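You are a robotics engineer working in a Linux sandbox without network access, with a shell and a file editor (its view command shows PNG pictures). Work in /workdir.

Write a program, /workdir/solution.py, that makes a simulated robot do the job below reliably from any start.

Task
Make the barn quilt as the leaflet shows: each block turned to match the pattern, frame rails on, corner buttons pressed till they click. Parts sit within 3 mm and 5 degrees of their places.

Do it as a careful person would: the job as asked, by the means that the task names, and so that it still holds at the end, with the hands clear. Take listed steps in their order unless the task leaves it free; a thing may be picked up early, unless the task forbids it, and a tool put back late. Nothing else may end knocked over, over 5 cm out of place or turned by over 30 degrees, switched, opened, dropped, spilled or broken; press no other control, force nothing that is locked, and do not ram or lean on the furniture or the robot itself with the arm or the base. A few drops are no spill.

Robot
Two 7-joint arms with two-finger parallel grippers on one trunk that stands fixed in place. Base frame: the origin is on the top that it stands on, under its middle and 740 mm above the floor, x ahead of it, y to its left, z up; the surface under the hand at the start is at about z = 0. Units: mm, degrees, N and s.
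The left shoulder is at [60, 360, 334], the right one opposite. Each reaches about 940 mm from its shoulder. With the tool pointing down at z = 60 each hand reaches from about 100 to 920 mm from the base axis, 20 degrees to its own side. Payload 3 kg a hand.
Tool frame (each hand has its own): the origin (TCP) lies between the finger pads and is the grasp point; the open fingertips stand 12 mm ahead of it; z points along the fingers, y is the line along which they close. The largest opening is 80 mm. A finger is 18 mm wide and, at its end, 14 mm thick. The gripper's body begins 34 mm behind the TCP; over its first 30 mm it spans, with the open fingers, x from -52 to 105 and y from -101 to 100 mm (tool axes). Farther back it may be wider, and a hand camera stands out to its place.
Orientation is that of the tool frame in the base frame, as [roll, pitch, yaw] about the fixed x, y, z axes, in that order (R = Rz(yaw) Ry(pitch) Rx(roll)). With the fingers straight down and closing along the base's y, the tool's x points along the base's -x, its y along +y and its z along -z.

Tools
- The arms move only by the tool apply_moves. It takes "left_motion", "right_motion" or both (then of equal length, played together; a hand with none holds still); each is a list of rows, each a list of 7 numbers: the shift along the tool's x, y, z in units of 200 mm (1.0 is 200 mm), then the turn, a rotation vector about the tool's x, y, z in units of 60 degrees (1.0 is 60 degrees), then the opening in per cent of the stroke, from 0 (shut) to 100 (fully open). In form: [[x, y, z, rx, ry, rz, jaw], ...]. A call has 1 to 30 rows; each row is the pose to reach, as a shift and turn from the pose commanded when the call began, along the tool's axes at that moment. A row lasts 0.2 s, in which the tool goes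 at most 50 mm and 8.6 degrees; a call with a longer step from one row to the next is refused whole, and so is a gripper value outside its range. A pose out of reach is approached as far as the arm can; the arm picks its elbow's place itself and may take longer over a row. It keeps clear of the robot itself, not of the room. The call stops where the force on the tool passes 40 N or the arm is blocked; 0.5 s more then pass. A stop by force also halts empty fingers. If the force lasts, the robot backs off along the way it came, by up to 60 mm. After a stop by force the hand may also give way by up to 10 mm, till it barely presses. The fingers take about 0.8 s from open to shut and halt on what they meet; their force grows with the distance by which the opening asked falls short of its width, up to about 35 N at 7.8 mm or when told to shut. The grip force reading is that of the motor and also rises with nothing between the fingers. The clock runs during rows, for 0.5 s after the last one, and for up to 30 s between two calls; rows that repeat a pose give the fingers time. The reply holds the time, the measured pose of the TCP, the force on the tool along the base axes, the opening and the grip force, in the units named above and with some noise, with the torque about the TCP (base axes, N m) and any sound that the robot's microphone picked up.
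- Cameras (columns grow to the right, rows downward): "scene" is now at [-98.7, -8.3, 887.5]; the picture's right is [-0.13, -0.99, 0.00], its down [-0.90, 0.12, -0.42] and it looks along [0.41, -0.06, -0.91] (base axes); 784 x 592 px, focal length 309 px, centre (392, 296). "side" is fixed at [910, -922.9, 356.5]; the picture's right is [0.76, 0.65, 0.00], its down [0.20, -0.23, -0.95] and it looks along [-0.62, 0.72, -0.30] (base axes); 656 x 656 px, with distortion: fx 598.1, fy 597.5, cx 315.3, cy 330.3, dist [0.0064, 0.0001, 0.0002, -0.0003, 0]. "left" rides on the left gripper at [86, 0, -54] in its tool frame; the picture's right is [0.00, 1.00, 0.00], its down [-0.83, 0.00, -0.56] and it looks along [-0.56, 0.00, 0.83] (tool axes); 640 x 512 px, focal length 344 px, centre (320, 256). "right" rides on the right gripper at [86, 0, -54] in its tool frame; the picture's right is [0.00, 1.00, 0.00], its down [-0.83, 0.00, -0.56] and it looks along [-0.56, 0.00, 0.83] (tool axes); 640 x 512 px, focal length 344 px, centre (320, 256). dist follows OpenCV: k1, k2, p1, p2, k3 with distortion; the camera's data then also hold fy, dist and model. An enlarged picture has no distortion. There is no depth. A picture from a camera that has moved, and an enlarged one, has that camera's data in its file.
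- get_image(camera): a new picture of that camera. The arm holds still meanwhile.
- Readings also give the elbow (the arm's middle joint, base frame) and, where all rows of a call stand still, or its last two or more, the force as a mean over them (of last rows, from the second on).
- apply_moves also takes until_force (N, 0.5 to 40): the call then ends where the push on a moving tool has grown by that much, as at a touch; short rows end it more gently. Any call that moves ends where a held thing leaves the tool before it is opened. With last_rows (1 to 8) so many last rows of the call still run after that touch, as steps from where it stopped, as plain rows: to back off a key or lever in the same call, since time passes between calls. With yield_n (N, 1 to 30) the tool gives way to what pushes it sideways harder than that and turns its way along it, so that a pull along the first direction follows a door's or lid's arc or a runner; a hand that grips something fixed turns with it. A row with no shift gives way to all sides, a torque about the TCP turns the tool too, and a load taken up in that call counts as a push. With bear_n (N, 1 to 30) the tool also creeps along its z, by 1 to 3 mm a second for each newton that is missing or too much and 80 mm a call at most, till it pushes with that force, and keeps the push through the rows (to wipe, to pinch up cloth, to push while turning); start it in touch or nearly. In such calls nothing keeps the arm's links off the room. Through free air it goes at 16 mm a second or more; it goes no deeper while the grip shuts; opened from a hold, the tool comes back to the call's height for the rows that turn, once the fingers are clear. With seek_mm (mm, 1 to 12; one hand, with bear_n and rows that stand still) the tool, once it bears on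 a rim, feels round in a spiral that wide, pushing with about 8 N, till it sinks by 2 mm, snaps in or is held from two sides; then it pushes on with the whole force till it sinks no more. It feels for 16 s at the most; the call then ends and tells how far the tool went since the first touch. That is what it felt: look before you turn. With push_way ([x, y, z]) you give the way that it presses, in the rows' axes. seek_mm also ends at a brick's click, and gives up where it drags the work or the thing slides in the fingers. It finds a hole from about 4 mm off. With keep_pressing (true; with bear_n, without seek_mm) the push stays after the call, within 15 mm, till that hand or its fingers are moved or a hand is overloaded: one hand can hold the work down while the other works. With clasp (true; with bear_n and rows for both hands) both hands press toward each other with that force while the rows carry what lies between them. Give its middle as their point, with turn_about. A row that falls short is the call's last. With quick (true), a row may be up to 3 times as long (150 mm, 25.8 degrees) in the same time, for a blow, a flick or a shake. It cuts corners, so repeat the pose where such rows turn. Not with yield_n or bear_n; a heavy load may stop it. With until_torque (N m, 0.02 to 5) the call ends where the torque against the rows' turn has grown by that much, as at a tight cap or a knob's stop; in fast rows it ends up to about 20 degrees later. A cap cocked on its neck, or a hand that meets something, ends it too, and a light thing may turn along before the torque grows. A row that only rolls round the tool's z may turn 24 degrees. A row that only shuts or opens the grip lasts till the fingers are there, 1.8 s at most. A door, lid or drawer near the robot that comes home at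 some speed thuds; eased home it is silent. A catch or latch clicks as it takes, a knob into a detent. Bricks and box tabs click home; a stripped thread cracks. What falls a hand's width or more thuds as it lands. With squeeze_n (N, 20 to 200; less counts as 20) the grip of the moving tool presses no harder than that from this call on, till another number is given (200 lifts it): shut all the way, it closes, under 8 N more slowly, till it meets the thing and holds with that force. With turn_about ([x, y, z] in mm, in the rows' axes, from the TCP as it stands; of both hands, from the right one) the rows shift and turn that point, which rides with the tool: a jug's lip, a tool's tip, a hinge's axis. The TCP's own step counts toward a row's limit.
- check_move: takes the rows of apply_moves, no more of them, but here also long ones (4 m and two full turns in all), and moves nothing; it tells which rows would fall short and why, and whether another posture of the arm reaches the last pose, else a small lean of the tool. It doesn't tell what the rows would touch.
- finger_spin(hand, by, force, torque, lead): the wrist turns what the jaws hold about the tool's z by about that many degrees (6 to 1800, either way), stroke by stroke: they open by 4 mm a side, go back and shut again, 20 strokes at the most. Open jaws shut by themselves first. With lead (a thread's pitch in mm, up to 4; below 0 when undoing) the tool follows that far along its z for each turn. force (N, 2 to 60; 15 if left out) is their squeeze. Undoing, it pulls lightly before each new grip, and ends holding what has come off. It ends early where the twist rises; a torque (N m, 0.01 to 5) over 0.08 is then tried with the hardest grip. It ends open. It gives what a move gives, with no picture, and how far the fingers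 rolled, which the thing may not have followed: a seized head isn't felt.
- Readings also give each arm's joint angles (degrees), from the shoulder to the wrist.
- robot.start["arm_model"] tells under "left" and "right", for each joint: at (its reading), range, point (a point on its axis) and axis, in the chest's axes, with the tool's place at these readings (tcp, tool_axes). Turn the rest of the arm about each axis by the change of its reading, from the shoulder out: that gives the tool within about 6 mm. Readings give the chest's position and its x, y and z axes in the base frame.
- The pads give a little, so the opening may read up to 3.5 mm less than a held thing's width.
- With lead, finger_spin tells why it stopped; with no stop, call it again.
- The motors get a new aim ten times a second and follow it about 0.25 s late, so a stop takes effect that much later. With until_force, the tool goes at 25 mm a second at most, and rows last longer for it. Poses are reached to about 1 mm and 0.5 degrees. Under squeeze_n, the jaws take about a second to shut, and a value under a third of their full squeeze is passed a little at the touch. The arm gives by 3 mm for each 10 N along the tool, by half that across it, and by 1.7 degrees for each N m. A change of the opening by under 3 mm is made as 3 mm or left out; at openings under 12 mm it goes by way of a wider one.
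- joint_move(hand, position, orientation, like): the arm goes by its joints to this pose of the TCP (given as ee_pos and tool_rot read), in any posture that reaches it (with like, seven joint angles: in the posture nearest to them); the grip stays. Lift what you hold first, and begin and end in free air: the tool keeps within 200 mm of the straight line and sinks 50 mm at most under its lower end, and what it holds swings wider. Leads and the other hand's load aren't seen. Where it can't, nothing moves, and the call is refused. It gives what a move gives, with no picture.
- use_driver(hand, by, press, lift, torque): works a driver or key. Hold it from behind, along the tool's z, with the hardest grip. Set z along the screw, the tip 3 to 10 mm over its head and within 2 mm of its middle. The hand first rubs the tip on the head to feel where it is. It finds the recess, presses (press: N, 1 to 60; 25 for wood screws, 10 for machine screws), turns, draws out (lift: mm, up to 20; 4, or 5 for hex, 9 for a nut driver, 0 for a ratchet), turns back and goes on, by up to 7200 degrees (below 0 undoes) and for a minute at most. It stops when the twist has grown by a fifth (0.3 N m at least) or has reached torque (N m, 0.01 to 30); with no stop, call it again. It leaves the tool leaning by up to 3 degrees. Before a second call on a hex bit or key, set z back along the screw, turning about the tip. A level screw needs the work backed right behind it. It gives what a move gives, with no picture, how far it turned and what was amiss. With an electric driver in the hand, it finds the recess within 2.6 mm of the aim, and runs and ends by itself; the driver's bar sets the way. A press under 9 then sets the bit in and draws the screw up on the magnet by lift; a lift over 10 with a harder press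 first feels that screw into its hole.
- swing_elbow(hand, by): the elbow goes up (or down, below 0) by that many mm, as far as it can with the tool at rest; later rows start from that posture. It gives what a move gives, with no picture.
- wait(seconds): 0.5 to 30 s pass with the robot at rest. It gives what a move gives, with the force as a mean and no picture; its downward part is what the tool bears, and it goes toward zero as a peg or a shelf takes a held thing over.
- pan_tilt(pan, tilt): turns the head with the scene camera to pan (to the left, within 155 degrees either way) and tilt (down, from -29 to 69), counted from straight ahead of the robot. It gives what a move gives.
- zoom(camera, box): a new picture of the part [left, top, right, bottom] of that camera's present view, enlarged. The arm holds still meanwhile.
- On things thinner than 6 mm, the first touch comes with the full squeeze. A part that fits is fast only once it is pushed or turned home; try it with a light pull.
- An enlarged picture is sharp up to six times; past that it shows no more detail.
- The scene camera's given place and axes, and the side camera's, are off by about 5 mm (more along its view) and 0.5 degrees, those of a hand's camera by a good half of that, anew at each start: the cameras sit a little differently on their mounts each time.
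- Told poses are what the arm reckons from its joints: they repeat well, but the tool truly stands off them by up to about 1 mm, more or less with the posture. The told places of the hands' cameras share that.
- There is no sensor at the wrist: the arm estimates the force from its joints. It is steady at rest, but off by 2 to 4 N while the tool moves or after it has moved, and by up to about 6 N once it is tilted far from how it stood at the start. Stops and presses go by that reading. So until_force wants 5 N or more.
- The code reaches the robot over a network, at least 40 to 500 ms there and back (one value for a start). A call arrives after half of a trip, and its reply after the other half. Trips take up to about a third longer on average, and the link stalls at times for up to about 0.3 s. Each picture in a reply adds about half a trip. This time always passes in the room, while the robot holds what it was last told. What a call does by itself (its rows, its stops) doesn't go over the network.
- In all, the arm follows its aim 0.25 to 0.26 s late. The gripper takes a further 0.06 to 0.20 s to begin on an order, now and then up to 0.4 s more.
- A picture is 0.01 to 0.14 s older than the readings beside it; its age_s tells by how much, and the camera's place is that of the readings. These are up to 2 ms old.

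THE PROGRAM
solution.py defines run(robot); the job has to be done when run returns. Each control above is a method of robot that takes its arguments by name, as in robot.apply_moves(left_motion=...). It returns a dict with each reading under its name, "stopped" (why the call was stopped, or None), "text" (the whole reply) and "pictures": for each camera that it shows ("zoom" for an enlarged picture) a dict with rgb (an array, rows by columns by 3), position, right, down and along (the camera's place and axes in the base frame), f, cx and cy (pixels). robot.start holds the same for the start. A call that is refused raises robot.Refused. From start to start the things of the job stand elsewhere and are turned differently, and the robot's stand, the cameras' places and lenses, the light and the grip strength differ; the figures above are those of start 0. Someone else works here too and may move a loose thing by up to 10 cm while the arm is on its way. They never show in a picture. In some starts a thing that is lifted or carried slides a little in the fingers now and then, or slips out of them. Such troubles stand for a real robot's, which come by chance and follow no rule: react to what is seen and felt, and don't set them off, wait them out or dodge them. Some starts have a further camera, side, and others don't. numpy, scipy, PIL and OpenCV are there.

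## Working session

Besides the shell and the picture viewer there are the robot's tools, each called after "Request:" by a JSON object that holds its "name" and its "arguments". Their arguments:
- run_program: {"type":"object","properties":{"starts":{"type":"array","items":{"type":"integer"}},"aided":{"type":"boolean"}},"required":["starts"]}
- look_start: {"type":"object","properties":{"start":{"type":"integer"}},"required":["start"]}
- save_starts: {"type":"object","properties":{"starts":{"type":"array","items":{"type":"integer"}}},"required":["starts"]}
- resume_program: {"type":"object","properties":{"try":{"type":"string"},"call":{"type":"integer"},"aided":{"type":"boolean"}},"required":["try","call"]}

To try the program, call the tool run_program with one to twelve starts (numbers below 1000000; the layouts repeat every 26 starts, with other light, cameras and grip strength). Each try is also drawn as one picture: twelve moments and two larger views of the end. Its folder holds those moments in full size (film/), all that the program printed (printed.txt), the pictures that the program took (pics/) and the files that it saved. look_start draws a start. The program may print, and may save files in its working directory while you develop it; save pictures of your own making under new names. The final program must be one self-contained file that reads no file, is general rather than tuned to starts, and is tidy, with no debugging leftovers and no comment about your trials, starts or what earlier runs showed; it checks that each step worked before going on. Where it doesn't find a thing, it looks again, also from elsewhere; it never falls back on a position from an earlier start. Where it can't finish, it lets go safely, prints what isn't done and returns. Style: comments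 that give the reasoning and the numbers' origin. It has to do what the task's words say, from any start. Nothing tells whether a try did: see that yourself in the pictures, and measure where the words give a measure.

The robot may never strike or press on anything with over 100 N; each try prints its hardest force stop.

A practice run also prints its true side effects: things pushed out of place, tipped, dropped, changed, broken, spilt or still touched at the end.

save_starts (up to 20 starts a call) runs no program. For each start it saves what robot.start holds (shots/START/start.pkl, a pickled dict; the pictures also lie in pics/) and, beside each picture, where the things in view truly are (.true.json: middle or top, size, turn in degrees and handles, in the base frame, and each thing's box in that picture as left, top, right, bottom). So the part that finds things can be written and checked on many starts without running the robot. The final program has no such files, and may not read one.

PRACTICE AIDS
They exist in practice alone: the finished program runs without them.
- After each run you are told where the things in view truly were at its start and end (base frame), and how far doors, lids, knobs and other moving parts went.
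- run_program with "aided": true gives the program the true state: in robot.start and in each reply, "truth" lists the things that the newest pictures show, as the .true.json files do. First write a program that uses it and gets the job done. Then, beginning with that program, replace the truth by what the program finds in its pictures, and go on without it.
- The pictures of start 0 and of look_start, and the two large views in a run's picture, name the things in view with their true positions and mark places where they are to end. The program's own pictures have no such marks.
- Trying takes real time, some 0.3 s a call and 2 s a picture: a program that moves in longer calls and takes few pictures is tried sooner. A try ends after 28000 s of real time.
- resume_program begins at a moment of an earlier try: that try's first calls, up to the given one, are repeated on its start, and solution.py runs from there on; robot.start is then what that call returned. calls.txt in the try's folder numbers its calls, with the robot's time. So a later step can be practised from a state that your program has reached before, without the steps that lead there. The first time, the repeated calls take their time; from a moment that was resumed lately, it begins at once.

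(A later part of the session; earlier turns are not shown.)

```bash
cd /workdir; cat > /tmp/t.py <<'E'
import sys
exec(open('/workdir/dev/sim.py').read().split("if __name__")[0])
i=22
n=max(int(x.split('_')[-1][:-4]) for x in glob.glob(f'dev/sim/{i}_*.pkl'))
job,a=snap(i,n-8);f=job.rig.robot;m=job.map;b=m.board;mo=job.motion('right');g=m.ground()
print('ref leaflet',f.room.leaflet[:2,3],yaw_of(f.room.leaflet))
_cw=carry_way;st=[]
def carry_way(motion,ground,q,part,width,grasp,goal):
    r=_cw(motion,ground,q,part,width,grasp,goal);E=goal@grasp
    if len(st)<14: print('cw',bool(r),'take',round(heading(part.T@grasp)),'end',round(heading(E)),'tilt',round(np.degrees(np.arccos(-E[2,2]))),np.int32(q),r and (np.int32(r[1]),motion.awkwardness(r[1],finger_points(width+10)[::2]),bool(motion.way_out(r[1],r[0][-1],finger_points(width+10)[::2],ground))))
    st.append(bool(r));return r
p=job.plan('right',m.loose(BUTTON),[(b.T@pl.on_board@T,0,pl) for pl in b.open_places(BUTTON) for T in BUTTON.turns],False)
print(p,len(st),sum(st))
pl=b.open_places()[0];G=[(x,c) for x,c in part_grasps(Part(BUTTON,b.T),False)]
E=np.array([shift(z=0)@b.T@pl.on_board@x for x,c in G]);load=finger_points(34)[::2]
q,c=mo.descend(first_guess('right',E,0),E,load)
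for k in np.argsort(c)[:12]: print(round(heading(E[k])),round(np.degrees(np.arccos(-E[k][2,2]))),c[k].round(1),np.int32(q[k]),why(mo,q[k],load),bool(mo.way_out(q[k],E[k],load,g)))
E
python /tmp/t.py
```

```text
ref leaflet [ 478.16 -360.1 ] 4.571428571428572
cw False take -120 end -34 tilt 12 [ -10   19  -33 -158  -25  177  149] None
cw False take -90 end -34 tilt 12 [ -10   21  -31 -162  -11  188  106] None
cw False take -60 end -34 tilt 12 [ -31   20  -11 -163   -1  194   63] None
cw False take -90 end -4 tilt 12 [ -10   21  -31 -162  -11  188  106] None
cw False take -60 end -4 tilt 12 [ -31   20  -11 -163   -1  194   63] None
cw False take -30 end -34 tilt 12 [ -60   20   12 -163    1  194   24] None
cw False take 150 end -34 tilt 12 [ -40   17   -3 -151   -4  157 -144] None
cw False take 120 end -34 tilt 12 [ -49   17    3 -151    4  157 -125] None
cw False take 90 end -34 tilt 12 [ -58   17   11 -153   14  160 -106] None
cw False take -30 end -4 tilt 12 [ -60   20   12 -163    1  194   24] None
cw False take 60 end -34 tilt 12 [ -68   17   21 -155   23  167  -86] None
cw False take 150 end -4 tilt 12 [ -40   17   -3 -151   -4  157 -144] None
cw False take -120 end -4 tilt 12 [ -10   19  -33 -158  -25  177  149] None
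cw False take 30 end 146 tilt 30 [  -8   21  -27 -149  -37  150   14] None
None 36 0
-34 12 1.8 [  50   20  -21 -148  -25  171  135] {} True
146 30 1.8 [  80   28  -47 -145  -59  170   -3] {} True
-34 12 1.9 [  51   21  -21 -147  -24  172  135] {} True
-4 12 2.2 [  49   20  -20 -151  -18  180   98] {'loadroom': (4,)} True
146 30 2.2 [  80   29  -47 -145  -58  171   -3] {'room': (4, [487, -169, 143])} True
-4 12 2.6 [  49   21  -20 -150  -17  181   97] {'room': (3, [473, -144, 111]), 'loadroom': (2,)} True
-34 15 inf [  13   20   13 -141   18  152   88] {'room': (-19, [492, -173, 96])} True
-34 15 inf [  13   21   13 -140   18  153   88] {'room': (-21, [492, -173, 92])} True
-34 30 inf [   4   24   17 -134   26  137   78] {'room': (-33, [501, -179, 82])} True
-34 30 inf [   4   25   17 -134   25  138   78] {'room': (-36, [501, -179, 77])} True
-4 0 inf [  29   20    0 -146    0  166   78] {'room': (-12, [487, -145, 103]), 'loadroom': (2,)} True
-4 0 inf [  29   19    0 -146    0  165   78] {'room': (-10, [487, -145, 107]), 'loadroom': (4,)} True
```

```bash
cd /workdir; cat > /tmp/t.py <<'E'
import sys
exec(open('/workdir/dev/sim.py').read().split("if __name__")[0])
i=8
n=max(int(x.split('_')[-1][:-4]) for x in glob.glob(f'dev/sim/{i}_*.pkl'))
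job,a=snap(i,n-8);f=job.rig.robot;m=job.map;b=m.board;g=m.ground(m.parts)
print('ref leaflet',f.room.leaflet[:2,3],yaw_of(f.room.leaflet),'own',m.room.leaflet[:2,3],yaw_of(m.room.leaflet))
p=m.parts[0];print((inverse(m.room.leaflet)@p.T)[:2,3],(inverse(f.room.leaflet)@p.T)[:2,3])
for h in ('right','left'):
    mo=job.motion(h);G=list(part_grasps(p,True));E=np.array([p.T@x for x,c in G])
    best(mo,E,finger_points(31)[::2],[(round(heading(e)),round(np.degrees(np.arccos(-e[2,2])))) for e in E])
    print(len(picks(mo,g,p.T,24,G)))
# how near the parts of all layouts come to the leaflet
for i in range(26):
    r=room_of(i);th=[t for t in things(i) if t['name'] in NAME]
    print(i,sorted((int(r.clearance(np.array([[*t['centre'][:2],20]]))[0]+15),t['name'][0]) for t in th)[:2],end=' | ')
E
python /tmp/t.py; python - <<'E'
from PIL import Image
Image.open('/workdir/runs/021_start112/film.png').crop((0,600,1280,1000)).save('/tmp/o.png')
E
ls shots/8/pics shots/528/pics
```

```text
ref leaflet [496.21 -99.61] 37.111111111111114 own [ 489.24 -115.29] 37.35000000000001
[ -16.13 -163.95] [ -30.46 -172.31]
    right (-150, 58) -45 0 [   7   28    0 -136  152  135   53] {'loadroom': (0,)}
    right (-150, 52) -45 0 [   9   28    0 -134  150  143   56] {'loadroom': (0,)}
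    right (-150, 42) -45 0 [  12   28    0 -129  145  157   63] {'loadroom': (0,)}
    right (-150, 58) -45 -1 [  11   29   -3 -136  152  133   54] {'loadroom': (-1,)}
0
    left (-150, 42) 80 0 [-78  96  72 -34 -35 111  46] {'loadroom': (0,)}
    left (30, 26) 0 -2 [ -60   76   13  -41   14  118 -139] {'loadroom': (-2,)}
    left (30, 12) 0 -2 [ -54   76    6  -39    6  116 -131] {'room': (4, [598, -242, 104]), 'loadroom': (-2,)}
    left (-150, 42) 80 -2 [-77  96  71 -33 -33 111  45] {'loadroom': (-2,)}
0
0 [(56, 'r'), (63, 'b')] | 1 [(64, 'w'), (86, 'r')] | 2 [(77, 'b'), (98, 'w')] | 3 [(45, 'w'), (61, 'r')] | 4 [(97, 'w'), (98, 'w')] | 5 [(56, 'b'), (61, 'r')] | 6 [(64, 'w'), (88, 'b')] | 7 [(76, 'r'), (89, 'r')] | 8 [(36, 'w'), (69, 'b')] | 9 [(53, 'r'), (55, 'b')] | 10 [(49, 'w'), (56, 'r')] | 11 [(69, 'b'), (76, 'w')] | 12 [(69, 'w'), (75, 'b')] | 13 [(71, 'b'), (76, 'r')] | 14 [(59, 'b'), (59, 'w')] | 15 [(36, 'w'), (101, 'b')] | 16 [(63, 'r'), (70, 'b')] | 17 [(82, 'r'), (90, 'b')] | 18 [(54, 'w'), (85, 'b')] | 19 [(54, 'r'), (57, 'b')] | 20 [(64, 'w'), (75, 'b')] | 21 [(56, 'r'), (57, 'r')] | 22 [(54, 'w'), (70, 'r')] | 23 [(63, 'b'), (67, 'r')] | 24 [(66, 'w'), (68, 'r')] | 25 [(75, 'r'), (81, 'w')] | shots/528/pics:
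000_left.json
000_left.png
000_left.true.json
000_right.json
000_right.png
000_right.true.json
000_scene.json
000_scene.png
000_scene.true.json
000_side.json
000_side.png
000_side.true.json

shots/8/pics:
000_left.json
000_left.png
000_left.true.json
000_right.json
000_right.png
000_right.true.json
000_scene.json
000_scene.png
000_scene.true.json
000_side.json
000_side.png
000_side.true.json
```

```bash
cd /workdir; ls runs/022_start108 runs/022_start113 runs/024_start108 runs/023_start108 | tr '\n' ' '; cat > /tmp/t.py <<'E'
exec(open('/workdir/dev/real.py').read())
ims=[]
for name,sn in (('022_start108',160),('022_start113',50)):
    R=Run(name);job=load_snap(name,sn);room=job.map.room;R.cams=job.rig.cameras
    edge=apply(room.leaflet,np.array([[0,y,0] for y in np.linspace(-210,210,9)]))
    def score(i):
        p=list(R.L[i][2]['pictures'].values())[0]
        if R.L[i][1]['camera']!='right': return -1
        T=pose(p['position'],np.c_[p['right'],p['down'],p['along']]);l=apply(inverse(T),edge);uv=l[:,:2]/l[:,2:]*p['f']
        return ((l[:,2]>50)&(np.abs(uv)<[300,240]).all(1)).sum()/np.linalg.norm(l,axis=1).min()
    for i in sorted(R.pics(),key=score)[-2:]:
        v=R.view(i);im=v.rgb[:,:,::-1].astype(np.uint8).copy()
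        for d,col in ((0,(255,0,255)),(-15,(0,255,0))):
            P=apply(room.leaflet,np.array([[0,-210,0]+.3*SLOPE,[0,-210,0],[0,210,0],[0,210,0]+.3*SLOPE])+[[d,d,0],[d,d,0],[d,-d,0],[d,-d,0]])
            P=np.vstack([np.linspace(a,b,20) for a,b in zip(P,P[1:])]);l=v.local(P);cv2.polylines(im,[np.int32(v.pixels(l[l[:,2]>20]))],False,col,1)
        ims.append(im)
sheet(ims,2,'/tmp/o.png')
E
python /tmp/t.py
```

```text
runs/022_start108: calls.pkl calls.txt film film.png log.txt pics printed.txt snap160.pkl solution.py  runs/022_start113: calls.pkl calls.txt film film.png log.txt pics printed.txt snap50.pkl solution.py  runs/023_start108: calls.pkl calls.txt film film.png log.txt pics printed.txt snap46.pkl snap54.pkl snap62.pkl snap71.pkl snap79.pkl solution.py  runs/024_start108: calls.pkl calls.txt film film.png log.txt pics printed.txt solution.py 
```

View /tmp/o.png

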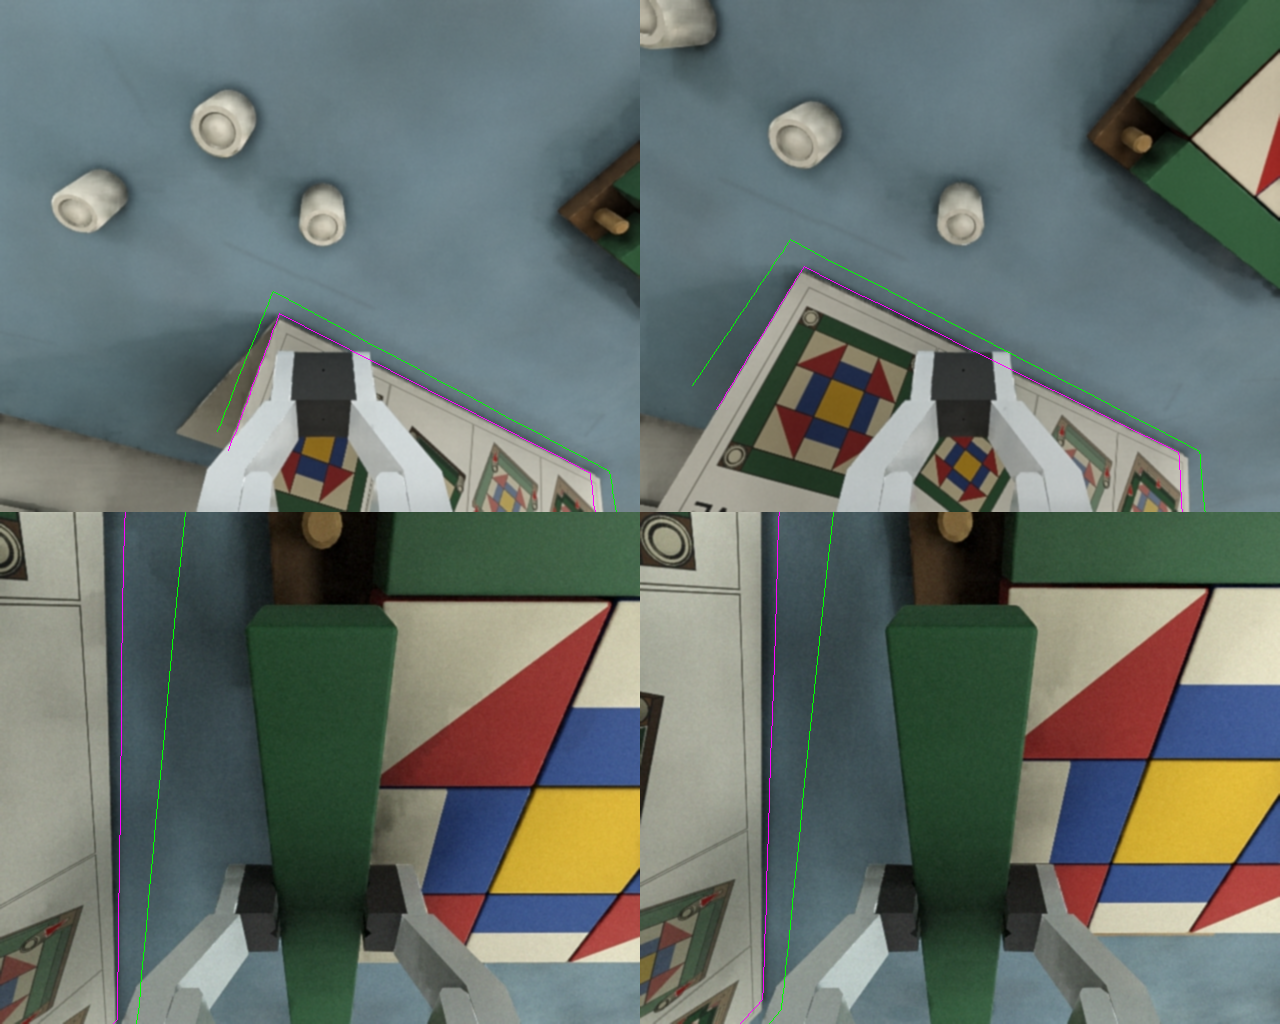

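```bash
cd /workdir; cat > /tmp/e.py <<'E'
exec(open('/workdir/dev/sub.py').read())
sub('e_room.py','''        self.clutter = np.zeros((0, 3))

''','''        self.clutter = np.zeros((0, 3))
        self.leaflet_margin = 15.0      # its place is known to about 5 mm

''')
sub('e_room.py','np.abs(v) - LEAFLET_HALF) - 15','np.abs(v) - LEAFLET_HALF) - self.leaflet_margin')
sub('h_map.py','def free_spots(self, part, hand, shunned):','def free_spots(self, part, hand, shunned=(), pull=1):')
sub('h_map.py','''those near the part and the board come first."""''','''those near the part and, the more so the greater pull is, near the board come first."""''')
sub('h_map.py','/ 100 + np.linalg.norm(spots - self.board.T[:3, 3], axis=1) / 150','/ 100 + pull * np.linalg.norm(spots - self.board.T[:3, 3], axis=1) / 150')
sub('i_job.py','self.map.free_spots(part, self.main, ())','self.map.free_spots(part, self.main)')
sub('i_job.py','''    def move_aside(self, hand, part, shunned=()):
        plan = self.take(lambda: self.plan(hand, [part], self.map.free_spots(part, self.main, shunned), True))''','''    def move_aside(self, hand, part, shunned=(), pull=1):
        plan = self.take(lambda: self.plan(hand, [part], self.map.free_spots(part, self.main, shunned, pull), True))''')
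sub('i_job.py','''        for hand in (self.main, OTHER[self.main]):
            if self.place_one(hand, kind) or any(self.move_aside(hand, part) for part in self.map.loose(kind)):
                return
        if not any(self.clear_beside(part) for part in self.map.loose(kind)):
            self.map.stale = True
''','''        for hand in (self.main, OTHER[self.main]):
            # The longer nothing has gone in, the nearer to the board a part is brought for a new grip.
            if self.place_one(hand, kind) or any(self.move_aside(hand, part, pull=1 + self.idle) for part in self.map.loose(kind)):
                return
        if not any(self.clear_beside(part) for part in self.map.loose(kind)):
            self.map.stale, self.map.room.leaflet_margin = True, max(self.map.room.leaflet_margin - 5, 5)
''')
E
python /tmp/e.py; sed -i 's/r.clutter=np.zeros((0,3));return r/r.clutter=np.zeros((0,3));r.leaflet_margin=15.;return r/' dev/world.py; TROUBLE=1 SEED=5 bash dev/par.sh 8 22 | cut -c1-120;  for i in 8 22; do grep -E "^[0-9]+ s:" dev/sim/$i.txt | tail -9; done
```

```text
8 OK t=835 cpu=48 e=0.7  ['fell blue striped block 55->32', 'CRASH t=152', 'fell blue striped block 50->32', 'fell blue 
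22 FAIL16 t=1165 cpu=109 e=1.3  ['fell red triangle block 37->0', 'fell blue striped block 50->0', 'fell blue striped bl
639 s: a frame rail is in place
670 s: a frame rail is in place
699 s: a corner button is in place
731 s: a corner button is in place
763 s: a corner button is in place
763 s: no corner button can be reached
778 s: the thing is not where it was
828 s: a corner button is in place
835 s: the quilt is finished
1020 s: the right hand has set a corner button aside
1039 s: the right hand has set a corner button aside
1060 s: the right hand has set a corner button aside
1080 s: the right hand has set a corner button aside
1100 s: the right hand has set a corner button aside
1119 s: the right hand has set a corner button aside
1139 s: the right hand has set a corner button aside
1159 s: the right hand has set a corner button aside
1165 s: not done: 1 x corner button
```

```bash
cd /workdir; cat > /tmp/t.py <<'E'
import sys
exec(open('/workdir/dev/sim.py').read().split("if __name__")[0])
i=22
n=max(int(x.split('_')[-1][:-4]) for x in glob.glob(f'dev/sim/{i}_*.pkl'))
print([np.int32(snap(i,k)[0].map.parts[0].T[:2,3]).tolist() for k in range(n-19,n)])
for back in (8,7):
  job,a=snap(i,n-back);f=job.rig.robot;m=job.map;b=m.board;mo=job.motion('right');g=m.ground()
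  _cw=globals().get('_cw',carry_way);st=[]
  def carry_way(motion,ground,q,part,width,grasp,goal):
    r=_cw(motion,ground,q,part,width,grasp,goal);E=goal@grasp
    if len(st)<4: print('cw',bool(r),'take',round(heading(part.T@grasp)),'end',round(heading(E)),'tilt',round(np.degrees(np.arccos(-E[2,2]))),np.int32(q),r and (np.int32(r[1]),motion.awkwardness(r[1],finger_points(width+10)[::2]),bool(motion.way_out(r[1],r[0][-1],finger_points(width+10)[::2],ground))))
    if not st:
        load=np.r_[finger_points(width + 10)[::2], apply(inverse(grasp), part.kind.foot)]
        qq,c=mo.descend(first_guess('right',E[None],0),E[None],finger_points(34)[::2])
        for z in (0,10,20,30,38):
            q2,ok=reach('right',qq,(shift(z=z)@E)[None],25);print(z,ok,np.int32(q2[0]),why(mo,q2[0],load))
    st.append(bool(r));return r
  p=job.plan('right',m.loose(BUTTON),[(b.T@pl.on_board@T,0,pl) for pl in b.open_places(BUTTON) for T in BUTTON.turns],False)
  print(m.parts[0].T[:2,3],p,len(st),sum(st))
E
python /tmp/t.py
```

```text
[[432, -433], [379, -523], [369, -443], [410, -33], [360, 16], [419, -34], [360, 6], [440, -23], [369, -3], [280, 25], [370, 35], [420, -33], [360, 5], [239, -14], [200, -74], [240, -14], [199, -74], [240, -13], [199, -73]]
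cw False take 0 end -34 tilt 12 [  60   26  -17 -142  -12  176  103] None
0 [ True] [  51   21  -21 -147  -24  172  135] {'loadroom': (-3,)}
10 [ True] [  51   19  -21 -148  -25  170  135] {'loadroom': (0,)}
20 [ True] [  51   17  -21 -148  -25  169  134] {'loadroom': (3,)}
30 [ True] [  51   15  -21 -149  -25  167  134] {}
38 [ True] [  51   13  -21 -149  -25  166  134] {}
cw False take -30 end -34 tilt 12 [  61   26  -17 -139  -17  167  137] None
cw False take 30 end -34 tilt 12 [  49   26   -6 -144   -3  182   62] None
cw False take 60 end -34 tilt 12 [  32   26    9 -144    5  181   19] None
[420.02 -34.  ] None 36 0
cw False take 30 end -34 tilt 12 [  62   25  -11 -146   -6  182   74] None
0 [ True] [  51   21  -21 -147  -24  172  135] {'loadroom': (-4,)}
10 [ True] [  51   19  -21 -148  -25  170  135] {'loadroom': (0,)}
20 [ True] [  51   17  -21 -148  -25  169  134] {'loadroom': (3,)}
30 [ True] [  51   15  -21 -149  -25  167  134] {}
38 [ True] [  51   13  -21 -149  -25  166  134] {}
cw False take 0 end -34 tilt 12 [  71   26  -19 -144  -15  175  114] None
cw False take -30 end -34 tilt 12 [  70   25  -17 -140  -18  165  146] None
cw False take 60 end -34 tilt 12 [  44   25    5 -146    2  183   31] None
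[360.08   5.97] None 36 0
```

```bash
cd /workdir; grep -n "def between" -A10 src/*.py | cut -c1-200; cat > dev/t_goals.py <<'E'
import sys;args=sys.argv[1:];sys.argv=['x','108']
exec(open('/workdir/dev/t_stray_plan.py').read().split("if sys.argv[1]")[0])
E_=lattice(*[np.linspace(-100,100,41)]*2,[12]);E_=E_[np.abs(E_).max(1)==100]
for i in map(int,args):
    rng=np.random.default_rng(i);out=[]
    for n in range(4):
        T=layout(i)[1].T;room=room_of(i)
        while n:
            a=rng.uniform(0,7);U=shift(*rng.uniform(50,100)*np.array([np.cos(a),np.sin(a)]))@T@turn(2,rng.uniform(-15,15));P=apply(U,E_)
            if room.clearance(P).min()>-10 and off_bases(P,0).min()>0: T=U;break
        j=job_for(i,T);b=j.map.board;m=j.motion('right');t=time.time()
        if serves(m,b.T,b.places): out.append(f'stay c{m.load_gaps(b.T,E_).min():.0f}');continue
        g=next((g for g in j.board_goals() if plan_slide(m,Ground(j.map.board_solids()),b,g)),None)
        out.append('NONE' if g is None else f'{gap(g,b.T):.0f}/{angle_between(g,b.T):.0f}/{len(j.sweep(g)[1])} c{m.load_gaps(g,E_).min():.0f}'+(f' {time.time()-t:.0f}s' if time.time()-t>8 else ''))
    print(i,out,flush=True)
E
(python dev/t_goals.py $(seq 0 2 25) & python dev/t_goals.py $(seq 1 2 25); wait) | sort -n > /tmp/old.txt
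cat > /tmp/e.py <<'E'
exec(open('/workdir/dev/sub.py').read())
sub('b_kit.py','''BOARD_RIM = BOARD_FACE[np.abs(BOARD_FACE).max(1) == 94]
''','''BOARD_RIM = BOARD_FACE[np.abs(BOARD_FACE).max(1) == 94]
BOARD_EDGE = BOARD_RIM * [BOARD_HALF / 94, BOARD_HALF / 94, 1]
''')
sub('f_plan.py','''    """Whether the arm has an easy grasp for each of these places of a board at T."""
''','''    """Whether a board at T lies free, and the arm has an easy grasp for each of these places."""
    if motion.load_gaps(T, BOARD_EDGE).min() < 0:
        return False
''')
sub('i_job.py','''                swept, in_way = self.sweep(goal)
                if self.map.room.clearance(swept).min() > 0:
                    options.append((np.hypot(x, y) + abs(spin) + 150 * len(in_way), len(options), goal))
        for _, _, goal in sorted(options):
            # The places have to stay in reach if the slide ends a few mm off its goal.
            if all(serves(motion, shift(*off) @ goal, board.places) for off in lattice((-3, 3), (-3, 3))):
                yield goal
''','''                options.append((np.hypot(x, y) + abs(spin) + 150 * len(self.sweep(goal)[1]), len(options), goal))
        for _, _, goal in sorted(options):
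            # A board that starts inside a margin may go no deeper, and the places have to stay in
            # reach if the slide ends a few mm off its goal.
            gaps = motion.load_gaps(np.array([board.T] + between(board.T, goal, 15, 4)), BOARD_EDGE * 1.08).min(1)
            if gaps.min() > min(gaps[0] - 1, 0) and gaps[-1] > 0 and all(
                    serves(motion, shift(*off) @ goal, board.places) for off in lattice((-3, 3), (-3, 3))):
                yield goal
''')
E
python /tmp/e.py; (python dev/t_goals.py $(seq 0 2 25) & python dev/t_goals.py $(seq 1 2 25); wait) | sort -n > /tmp/new.txt; paste -d'\n' /tmp/old.txt /tmp/new.txt | uniq | tr -d "'[]"
```

```text
src/c_arm.py:144:def between(A, B, stride=40.0, angle=8.0):
src/c_arm.py-145-    """Poses on the straight way from A to B, B included."""
src/c_arm.py-146-    step = step_of(inverse(A) @ B)
src/c_arm.py-147-    count = max(1, np.linalg.norm(step[:3]) / stride, np.degrees(np.linalg.norm(step[3:])) / angle)
src/c_arm.py-148-    count = int(np.ceil(count))
src/c_arm.py-149-    return [A @ nudge(step * k / count) for k in range(1, count + 1)]
src/c_arm.py-150-
src/c_arm.py-151-
src/c_arm.py-152-def along(start, waypoints, stride=40.0):
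src/c_arm.py-153-    return [T for A, B in zip([start] + list(waypoints), waypoints) for T in between(A, B, stride)]
0 34/0/0 c47, 75/0/0 c49, NONE, 117/0/0 c43
0 34/0/0 c47, 75/0/0 c49, 21/0/0 c20, 117/0/0 c43
1 stay c44, 91/0/0 c67, NONE, 21/0/0 c41
1 stay c44, 91/0/0 c67, 42/12/0 c17, 0/12/0 c9
2 95/12/0 c54, 54/0/1 c83, 30/0/0 c29, 42/12/0 c74
3 34/0/0 c90, stay c50, 75/12/0 c74, 85/0/0 c95
4 15/0/0 c93, stay c73, stay c100, 30/0/0 c96
5 67/0/2 c34, 15/12/1 c68, 54/24/1 c45, 154/0/1 c73
6 87/12/1 c34, 138/24/1 c33, 45/0/0 c31, stay c11
7 stay c80, 64/0/0 c56, stay c75, NONE
7 stay c80, 64/0/0 c56, stay c75, 30/0/0 c18
8 62/0/0 c53, 87/12/1 c25, 15/12/0 c86, 124/12/0 c48
9 15/12/0 c16, stay c11, 47/24/0 c17, 21/0/0 c31
10 121/12/2 c85, 45/0/1 c24, 21/12/0 c35, 21/12/0 c15
10 121/12/2 c85, 34/0/0 c10, 21/12/0 c35, 21/12/0 c15
11 106/0/2 c42, 34/0/0 c48, 62/12/1 c45, 62/12/1 c48
12 62/24/0 c82, 54/0/0 c63, stay c67, 75/12/0 c66
13 67/0/1 c111, stay c100, 54/0/1 c90, stay c96
14 0/12/0 c17, 15/24/0 c-10, 15/0/0 c45, 62/12/0 c60
14 0/12/0 c17, 30/12/0 c7, 15/0/0 c45, 62/12/0 c60
15 121/0/3 c33, NONE, NONE, 54/12/1 c38
15 121/0/3 c33, NONE, 180/40/4 c12, 64/0/1 c12
16 stay c56, 54/0/0 c88, 15/12/0 c62, 21/12/0 c28
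17 34/0/0 c73, stay c57, 34/0/0 c44, NONE
17 34/0/0 c73, stay c57, 34/0/0 c44, 91/24/0 c85
18 stay c75, 30/24/0 c48, NONE, 54/12/0 c72
18 stay c75, 30/24/0 c48, 15/0/0 c26, 54/12/0 c72
19 75/0/0 c71, stay c82, 34/0/1 c99, stay c66
20 stay c66, stay c42, 42/12/0 c90, 42/12/0 c74
21 181/12/4 c14, NONE, NONE, 138/12/3 c24
21 181/12/4 c14, NONE, 128/24/3 c11, 138/12/3 c24
22 121/24/2 c20, 168/12/2 c15, 47/24/1 c-2, NONE
22 95/24/2 c9, 168/12/2 c15, 34/24/1 c11, 168/12/2 c13
23 64/0/0 c62, 96/0/0 c91, stay c33, 21/0/0 c44
24 85/12/2 c24, 85/0/0 c90, 90/0/2 c43, NONE
24 85/12/2 c24, 85/0/0 c90, 90/0/2 c43, 106/12/2 c22
25 47/0/1 c86, 15/0/0 c85, 67/12/1 c78, stay c51
```

```bash
cd /workdir; grep -n "BOARD_EDGE" src/*.py | cut -c1-140; cat > /tmp/t.py <<'E'
import sys;args=sys.argv[1:];sys.argv=['x','108']
exec(open('/workdir/dev/t_stray_plan.py').read().split("if sys.argv[1]")[0])
E_=lattice(*[np.linspace(-100,100,41)]*2,[12]);E_=E_[np.abs(E_).max(1)==100]
for i in map(int,args):
    rng=np.random.default_rng(i);T0=T=layout(i)[1].T;room=room_of(i)
    while 1:
        a=rng.uniform(0,7);U=shift(*rng.uniform(50,100)*np.array([np.cos(a),np.sin(a)]))@T@turn(2,rng.uniform(-15,15));P=apply(U,E_)
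        if room.clearance(P).min()>-10 and off_bases(P,0).min()>0: T=U;break
    j=job_for(i,T);b=j.map.board;m=j.motion('right');t=time.time();G=list(j.board_goals())
    print(i,'from',T0[:2,3],'to',T[:2,3],round(yaw_of(T)),'leaflet',room.leaflet[:2,3],yaw_of(room.leaflet),'gap',m.load_gaps(T,BOARD_EDGE).min(),'goals',len(G),round(time.time()-t),'picks',len(picks(m,Ground(j.map.board_solids()),b.T,2*STUD_HALF,stud_grasps(),plays=(10,))))
    print([(np.int32(g[:2,3]).tolist(),round(yaw_of(g))) for g in G[:8]])
    j2=job_for(i,T0);print([(np.int32(g[:2,3]).tolist(),round(yaw_of(g))) for g in itertools.islice(j2.board_goals(),8)])
E
(python /tmp/t.py 15 & python /tmp/t.py 21; wait)
```

```text
src/b_kit.py:111:BOARD_EDGE = BOARD_RIM * [BOARD_HALF / 94, BOARD_HALF / 94, 1]
src/f_plan.py:405:    if motion.load_gaps(T, BOARD_EDGE).min() < 0:
src/i_job.py:559:            gaps = motion.load_gaps(np.array([board.T] + between(board.T, goal, 15, 4)), BOARD_EDGE * 1.08).min(1)
21 from [ 247. -268.] to [ 302.05 -326.45] -94 leaflet [ 442.41 -256.76] 7.75 gap 17.696444717341585 goals 0 2 picks 32
[]
[([262, -88], -112), ([262, -88], -76), ([262, -103], -60), ([247, -88], -60), ([262, -88], -60)]
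15 from [ 283. -251.] to [ 295.38 -340.94] -116 leaflet [ 454.66 -195.66] -9.934210526315791 gap -1.9724095615881652 goals 0 2 picks 30
[]
[([298, -131], -111), ([283, -116], -111), ([298, -116], -111), ([298, -116], -99), ([298, -116], -123), ([313, -116], -123), ([298, -101], -111), ([298, -101], -99)]
```

```bash
cd /workdir; python - <<'E'
exec(open('/workdir/dev/sub.py').read())
sub('i_job.py','np.arange(-180, 181, 15)','np.arange(-285, 286, 15)')
E
sed -i 's/for n in range(4):/for n in range(7):/' dev/t_goals.py; (python dev/t_goals.py $(seq 0 2 25) & python dev/t_goals.py $(seq 1 2 25); wait) | sort -n > /tmp/new.txt; grep -E "NONE|[0-9]s|^(15|21|22) " /tmp/new.txt | tr -d "'[]"
```

```text
9 15/12/0 c16, stay c11, 47/24/0 c17, 21/0/0 c31, 101/24/0 c11 10s, stay c9, 87/24/0 c17
11 106/0/2 c42, 34/0/0 c48, 62/12/1 c45, 62/12/1 c48, 121/0/2 c43, 120/12/2 c47 9s, 54/0/0 c57
15 121/0/3 c33, 225/24/4 c41, 195/0/4 c28, 64/0/1 c12, 67/0/1 c20, 67/12/1 c31, 96/0/2 c39
21 181/12/4 c14, 244/0/4 c39, 128/24/3 c11, 138/12/3 c24, 157/12/4 c8, 211/24/4 c14, 106/12/1 c8
22 95/24/2 c9, 168/12/2 c15, 34/24/1 c11, 168/12/2 c13, 210/12/2 c23, 34/12/0 c29, 75/12/1 c48
```

```bash
cd /workdir; cp -r src dev/src_v7; (TROUBLE=1 SEED=5 bash dev/par.sh $(seq 0 25) > /tmp/par5.txt;  TROUBLE=1 SEED=6 bash dev/par.sh $(seq 0 25) > /tmp/par6.txt; echo done)
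```

```text
Still running in the background as job /tmp/bash_jobs.1000/e0035c3c4d19 (pid 3505).
```

```bash
cd /workdir; for f in /tmp/par5.txt /tmp/par6.txt; do grep -c " OK " $f; grep -v " OK " $f | cut -c1-330; awk '{print $1,$3}' $f | sort -t= -k2 -n | tail -3 | tr '\n' ' '; grep -o "^[0-9]* OK.*(-[0-9.]*, [0-9]*, {[^}]*}" $f | sed 's/OK.*e=[0-9.]*//' | tr '\n' ';'; echo; done
```

```text
26
22 t=886 15 t=908 21 t=921 5  (-7.2, 509, {'loadroom': (-7,)};13  (-6.2, 457, {'room': (3, [38, -7, 203]), 'loadroom': (-6,)};16  (-11.5, 470, {'loadroom': (-11,)};
26
11 t=924 14 t=925 15 t=987 5  (-7.5, 446, {'loadroom': (-7,)};10  (-5.1, 716, {'room': (-5, [494, -267, 152])};16  (-11.5, 430, {'loadroom': (-11,)};20  (-8.1, 461, {'room': (-8, [28, -40, 279])};
```

```bash
cd /workdir; bash dev/build.sh final; python /tmp/unused.py; cp solution.py dev/final_v2.py; md5sum solution.py
```

```text
2473 solution.py
unused def run
move {'shunned'}
140
f74ed8d0675070e33099b34fc11f91f9  solution.py
```

Request:
{"name": "run_program", "arguments": {"starts": [116,117,118,119,120,121,122,123,124,125,126,127]}}

```text
start 116: the program ran to its end; ended at 915 s after 578 calls; force stops 0; side effects: none; picture: runs/025_start116/film.png
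truly, at the start (base frame, mm): quilt backing board middle [311.0, -252.0, 14.0], turned -27.0 degrees; yellow block middle [175.0, -43.0, 10.0], turned -33.0 degrees; blue striped block middle [142.0, -178.0, 10.0], turned 35.0 degrees; blue striped block middle [112.0, 20.0, 10.0], turned -63.0 degrees; blue striped block middle [347.0, 57.0, 10.0], turned 106.0 degrees; blue striped block middle [24.0, -160.0, 10.0], turned -96.0 degrees; red triangle block middle [161.0, 109.0, 10.0], turned 158.0 degrees; red triangle block middle [117.0, -96.0, 10.0], turned -53.0 degrees; red triangle block middle [227.0, -94.0, 10.0], turned -141.0 degrees; red triangle block middle [262.0, -17.0, 10.0], turned 68.0 degrees; green frame rail middle [443.0, -355.0, 10.0], turned 50.0 degrees; green frame rail middle [444.0, -447.0, 10.0], turned 52.0 degrees; green frame rail middle [513.0, -474.0, 10.0], turned 37.0 degrees; green frame rail middle [602.0, -499.0, 10.0], turned 70.0 degrees; white corner button middle [522.0, -341.0, 16.0], turned -41.0 degrees; white corner button middle [528.0, -215.0, 16.0], turned -48.0 degrees
truly, at the end (base frame, mm): quilt backing board middle [356.0, -194.0, 14.0], turned -27.0 degrees; yellow block middle [356.0, -194.0, 22.0], turned -117.0 degrees; blue striped block middle [401.0, -216.0, 22.0], turned 63.0 degrees; blue striped block middle [312.0, -171.0, 22.0], turned -116.0 degrees; blue striped block middle [379.0, -149.0, 22.0], turned 153.0 degrees; blue striped block middle [334.0, -238.0, 22.0], turned -26.0 degrees; red triangle block middle [334.0, -127.0, 22.0], turned -117.0 degrees; red triangle block middle [289.0, -216.0, 22.0], turned -26.0 degrees; red triangle block middle [379.0, -261.0, 22.0], turned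 64.0 degrees; red triangle block middle [423.0, -171.0, 22.0], turned 153.0 degrees; green frame rail middle [435.0, -233.0, 22.0], turned 64.0 degrees; green frame rail middle [396.0, -115.0, 22.0], turned 153.0 degrees; green frame rail middle [278.0, -154.0, 22.0], turned 63.0 degrees; green frame rail middle [317.0, -272.0, 22.0], turned -27.0 degrees; white corner button middle [317.0, -76.0, 28.0], turned -6.0 degrees; white corner button middle [474.0, -154.0, 28.0], turned -44.0 degrees
66 s: the board is slid into easy reach
106 s: a yellow block is in place
146 s: a blue striped block is in place
188 s: a blue striped block is in place
228 s: the right hand has set a blue striped block aside
274 s: a blue striped block is in place
306 s: the right hand has set a blue striped block aside
351 s: a blue striped block is in place
391 s: a red triangle block is in place
410 s: a part has slipped out of the fingers
472 s: a red triangle block is in place
515 s: a red triangle block is in place
555 s: a red triangle block is in place
597 s: a frame rail is in place
640 s: a frame rail is in place
683 s: a frame rail is in place
727 s: a frame rail is in place
767 s: a corner button is in place
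809 s: a corner button is in place
849 s: a corner button is in place
908 s: a corner button is in place
914 s: the quilt is finished

start 117: the program ran to its end; ended at 959 s after 646 calls; force stops 1, the hardest at 40 N; side effects: none; picture: runs/025_start117/film.png
truly, at the start (base frame, mm): quilt backing board middle [303.0, -254.0, 14.0], turned -48.0 degrees; yellow block middle [194.0, -32.0, 10.0], turned -45.0 degrees; blue striped block middle [137.0, -177.0, 10.0], turned 58.0 degrees; blue striped block middle [106.0, 29.0, 10.0], turned -66.0 degrees; blue striped block middle [240.0, 20.0, 10.0], turned 127.0 degrees; blue striped block middle [-4.0, -123.0, 10.0], turned -139.0 degrees; red triangle block middle [208.0, 100.0, 10.0], turned 155.0 degrees; red triangle block middle [74.0, -88.0, 10.0], turned -39.0 degrees; red triangle block middle [234.0, -94.0, 10.0], turned -126.0 degrees; red triangle block middle [360.0, -32.0, 10.0], turned 7.0 degrees; green frame rail middle [433.0, -353.0, 10.0], turned 30.0 degrees; green frame rail middle [434.0, -449.0, 10.0], turned 46.0 degrees; green frame rail middle [540.0, -443.0, 10.0], turned 50.0 degrees; green frame rail middle [490.0, -560.0, 10.0], turned 45.0 degrees; white corner button middle [447.0, -190.0, 16.0], turned -52.0 degrees; white corner button middle [576.0, -270.0, 16.0], turned -20.0 degrees
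truly, at the end (base frame, mm): quilt backing board middle [356.0, -223.0, 14.0], turned -49.0 degrees; yellow block middle [356.0, -223.0, 22.0], turned -49.0 degrees; blue striped block middle [389.0, -261.0, 22.0], turned 41.0 degrees; blue striped block middle [319.0, -256.0, 22.0], turned -49.0 degrees; blue striped block middle [394.0, -190.0, 22.0], turned 131.0 degrees; blue striped block middle [324.0, -186.0, 22.0], turned -139.0 degrees; red triangle block middle [427.0, -228.0, 22.0], turned 131.0 degrees; red triangle block middle [351.0, -294.0, 22.0], turned 41.0 degrees; red triangle block middle [286.0, -218.0, 22.0], turned -49.0 degrees; red triangle block middle [361.0, -153.0, 22.0], turned -139.0 degrees; green frame rail middle [414.0, -290.0, 22.0], turned 41.0 degrees; green frame rail middle [422.0, -166.0, 22.0], turned 131.0 degrees; green frame rail middle [290.0, -281.0, 22.0], turned 131.0 degrees; green frame rail middle [299.0, -157.0, 22.0], turned 41.0 degrees; white corner button middle [348.0, -347.0, 28.0], turned -129.0 degrees; white corner button middle [365.0, -100.0, 28.0], turned 29.0 degrees
64 s: the right hand has set a corner button aside
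87 s: the board is slid into easy reach
123 s: a yellow block is in place
160 s: a blue striped block is in place
200 s: a blue striped block is in place
247 s: a blue striped block is in place
275 s: the right hand has set a blue striped block aside
317 s: a blue striped block is in place
354 s: a red triangle block is in place
422 s: the red triangle block does not sit in its place
470 s: the right hand has set a red triangle block aside
506 s: a red triangle block is in place
543 s: a red triangle block is in place
571 s: the right hand has set a red triangle block aside
614 s: a red triangle block is in place
646 s: a frame rail is in place
684 s: a frame rail is in place
722 s: a frame rail is in place
733 s: the fingers met something on the way down
794 s: a frame rail is in place
832 s: a corner button is in place
870 s: a corner button is in place
908 s: a corner button is in place
952 s: a corner button is in place
958 s: the quilt is finished

start 118: the program ran to its end; ended at 869 s after 626 calls; force stops 1, the hardest at 40 N; side effects: none; picture: runs/025_start118/film.png
truly, at the start (base frame, mm): quilt backing board middle [365.0, -203.0, 14.0], turned -51.0 degrees; yellow block middle [178.0, -32.0, 10.0], turned -26.0 degrees; blue striped block middle [202.0, -288.0, 10.0], turned 18.0 degrees; blue striped block middle [83.0, 51.0, 10.0], turned -69.0 degrees; blue striped block middle [246.0, 49.0, 10.0], turned 128.0 degrees; blue striped block middle [-25.0, -114.0, 10.0], turned -121.0 degrees; red triangle block middle [158.0, 108.0, 10.0], turned 150.0 degrees; red triangle block middle [133.0, -135.0, 10.0], turned -44.0 degrees; red triangle block middle [250.0, -96.0, 10.0], turned -127.0 degrees; red triangle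 block middle [286.0, -30.0, 10.0], turned 43.0 degrees; green frame rail middle [460.0, -358.0, 10.0], turned 44.0 degrees; green frame rail middle [494.0, -408.0, 10.0], turned 39.0 degrees; green frame rail middle [483.0, -497.0, 10.0], turned 38.0 degrees; green frame rail middle [566.0, -501.0, 10.0], turned 43.0 degrees; white corner button middle [548.0, -241.0, 16.0], turned -24.0 degrees; white corner button middle [638.0, -246.0, 16.0], turned -20.0 degrees
truly, at the end (base frame, mm): quilt backing board middle [362.0, -196.0, 14.0], turned -38.0 degrees; yellow block middle [361.0, -196.0, 22.0], turned -39.0 degrees; blue striped block middle [392.0, -157.0, 22.0], turned 142.0 degrees; blue striped block middle [330.0, -235.0, 22.0], turned -38.0 degrees; blue striped block middle [401.0, -227.0, 22.0], turned 52.0 degrees; blue striped block middle [322.0, -165.0, 22.0], turned -128.0 degrees; red triangle block middle [370.0, -266.0, 22.0], turned 52.0 degrees; red triangle block middle [291.0, -204.0, 22.0], turned -39.0 degrees; red triangle block middle [354.0, -126.0, 22.0], turned -128.0 degrees; red triangle block middle [432.0, -188.0, 22.0], turned 141.0 degrees; green frame rail middle [430.0, -251.0, 22.0], turned 52.0 degrees; green frame rail middle [293.0, -142.0, 22.0], turned 51.0 degrees; green frame rail middle [416.0, -128.0, 22.0], turned 142.0 degrees; green frame rail middle [307.0, -265.0, 22.0], turned -38.0 degrees; white corner button middle [484.0, -182.0, 28.0], turned -2.0 degrees; white corner button middle [239.0, -210.0, 28.0], turned -172.0 degrees
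53 s: the board is slid into easy reach
85 s: a yellow block is in place
120 s: a blue striped block is in place
157 s: a blue striped block is in place
184 s: the right hand has set a blue striped block aside
245 s: a blue striped block is in place
278 s: the right hand fell short of its aim: stopped in row 4 (right hand): the arm was blocked (arm near the robot's body); the commanded pose is now the measured one
279 s: the right hand fell short of its aim: stopped in row 1 (right hand): the arm was blocked (arm near the robot's body); the commanded pose is now the measured one
340 s: a blue striped block is in place
373 s: a red triangle block is in place
404 s: a red triangle block is in place
442 s: a red triangle block is in place
474 s: a red triangle block is in place
505 s: a frame rail is in place
540 s: a frame rail is in place
575 s: a frame rail is in place
611 s: a frame rail is in place
649 s: a corner button is in place
685 s: a corner button is in place
719 s: a corner button is in place
739 s: a part has slipped out of the fingers
770 s: the right arm does not stand as planned
813 s: the right hand has set a corner button aside
863 s: a corner button is in place
869 s: the quilt is finished

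start 119: the program ran to its end; ended at 976 s after 646 calls; force stops 0; side effects: none; picture: runs/025_start119/film.png
truly, at the start (base frame, mm): quilt backing board middle [283.0, -251.0, 14.0], turned -111.0 degrees; yellow block middle [249.0, -10.0, 10.0], turned -80.0 degrees; blue striped block middle [95.0, -192.0, 10.0], turned 34.0 degrees; blue striped block middle [251.0, 99.0, 10.0], turned -113.0 degrees; blue striped block middle [381.0, -11.0, 10.0], turned 86.0 degrees; blue striped block middle [122.0, 87.0, 10.0], turned 168.0 degrees; red triangle block middle [336.0, 99.0, 10.0], turned 74.0 degrees; red triangle block middle [149.0, -58.0, 10.0], turned -76.0 degrees; red triangle block middle [248.0, -80.0, 10.0], turned 175.0 degrees; red triangle block middle [333.0, -80.0, 10.0], turned -2.0 degrees; green frame rail middle [198.0, -435.0, 10.0], turned 2.0 degrees; green frame rail middle [203.0, -480.0, 10.0], turned -1.0 degrees; green frame rail middle [151.0, -555.0, 10.0], turned -2.0 degrees; green frame rail middle [180.0, -606.0, 10.0], turned -1.0 degrees; white corner button middle [398.0, -428.0, 16.0], turned -114.0 degrees; white corner button middle [345.0, -480.0, 16.0], turned -116.0 degrees
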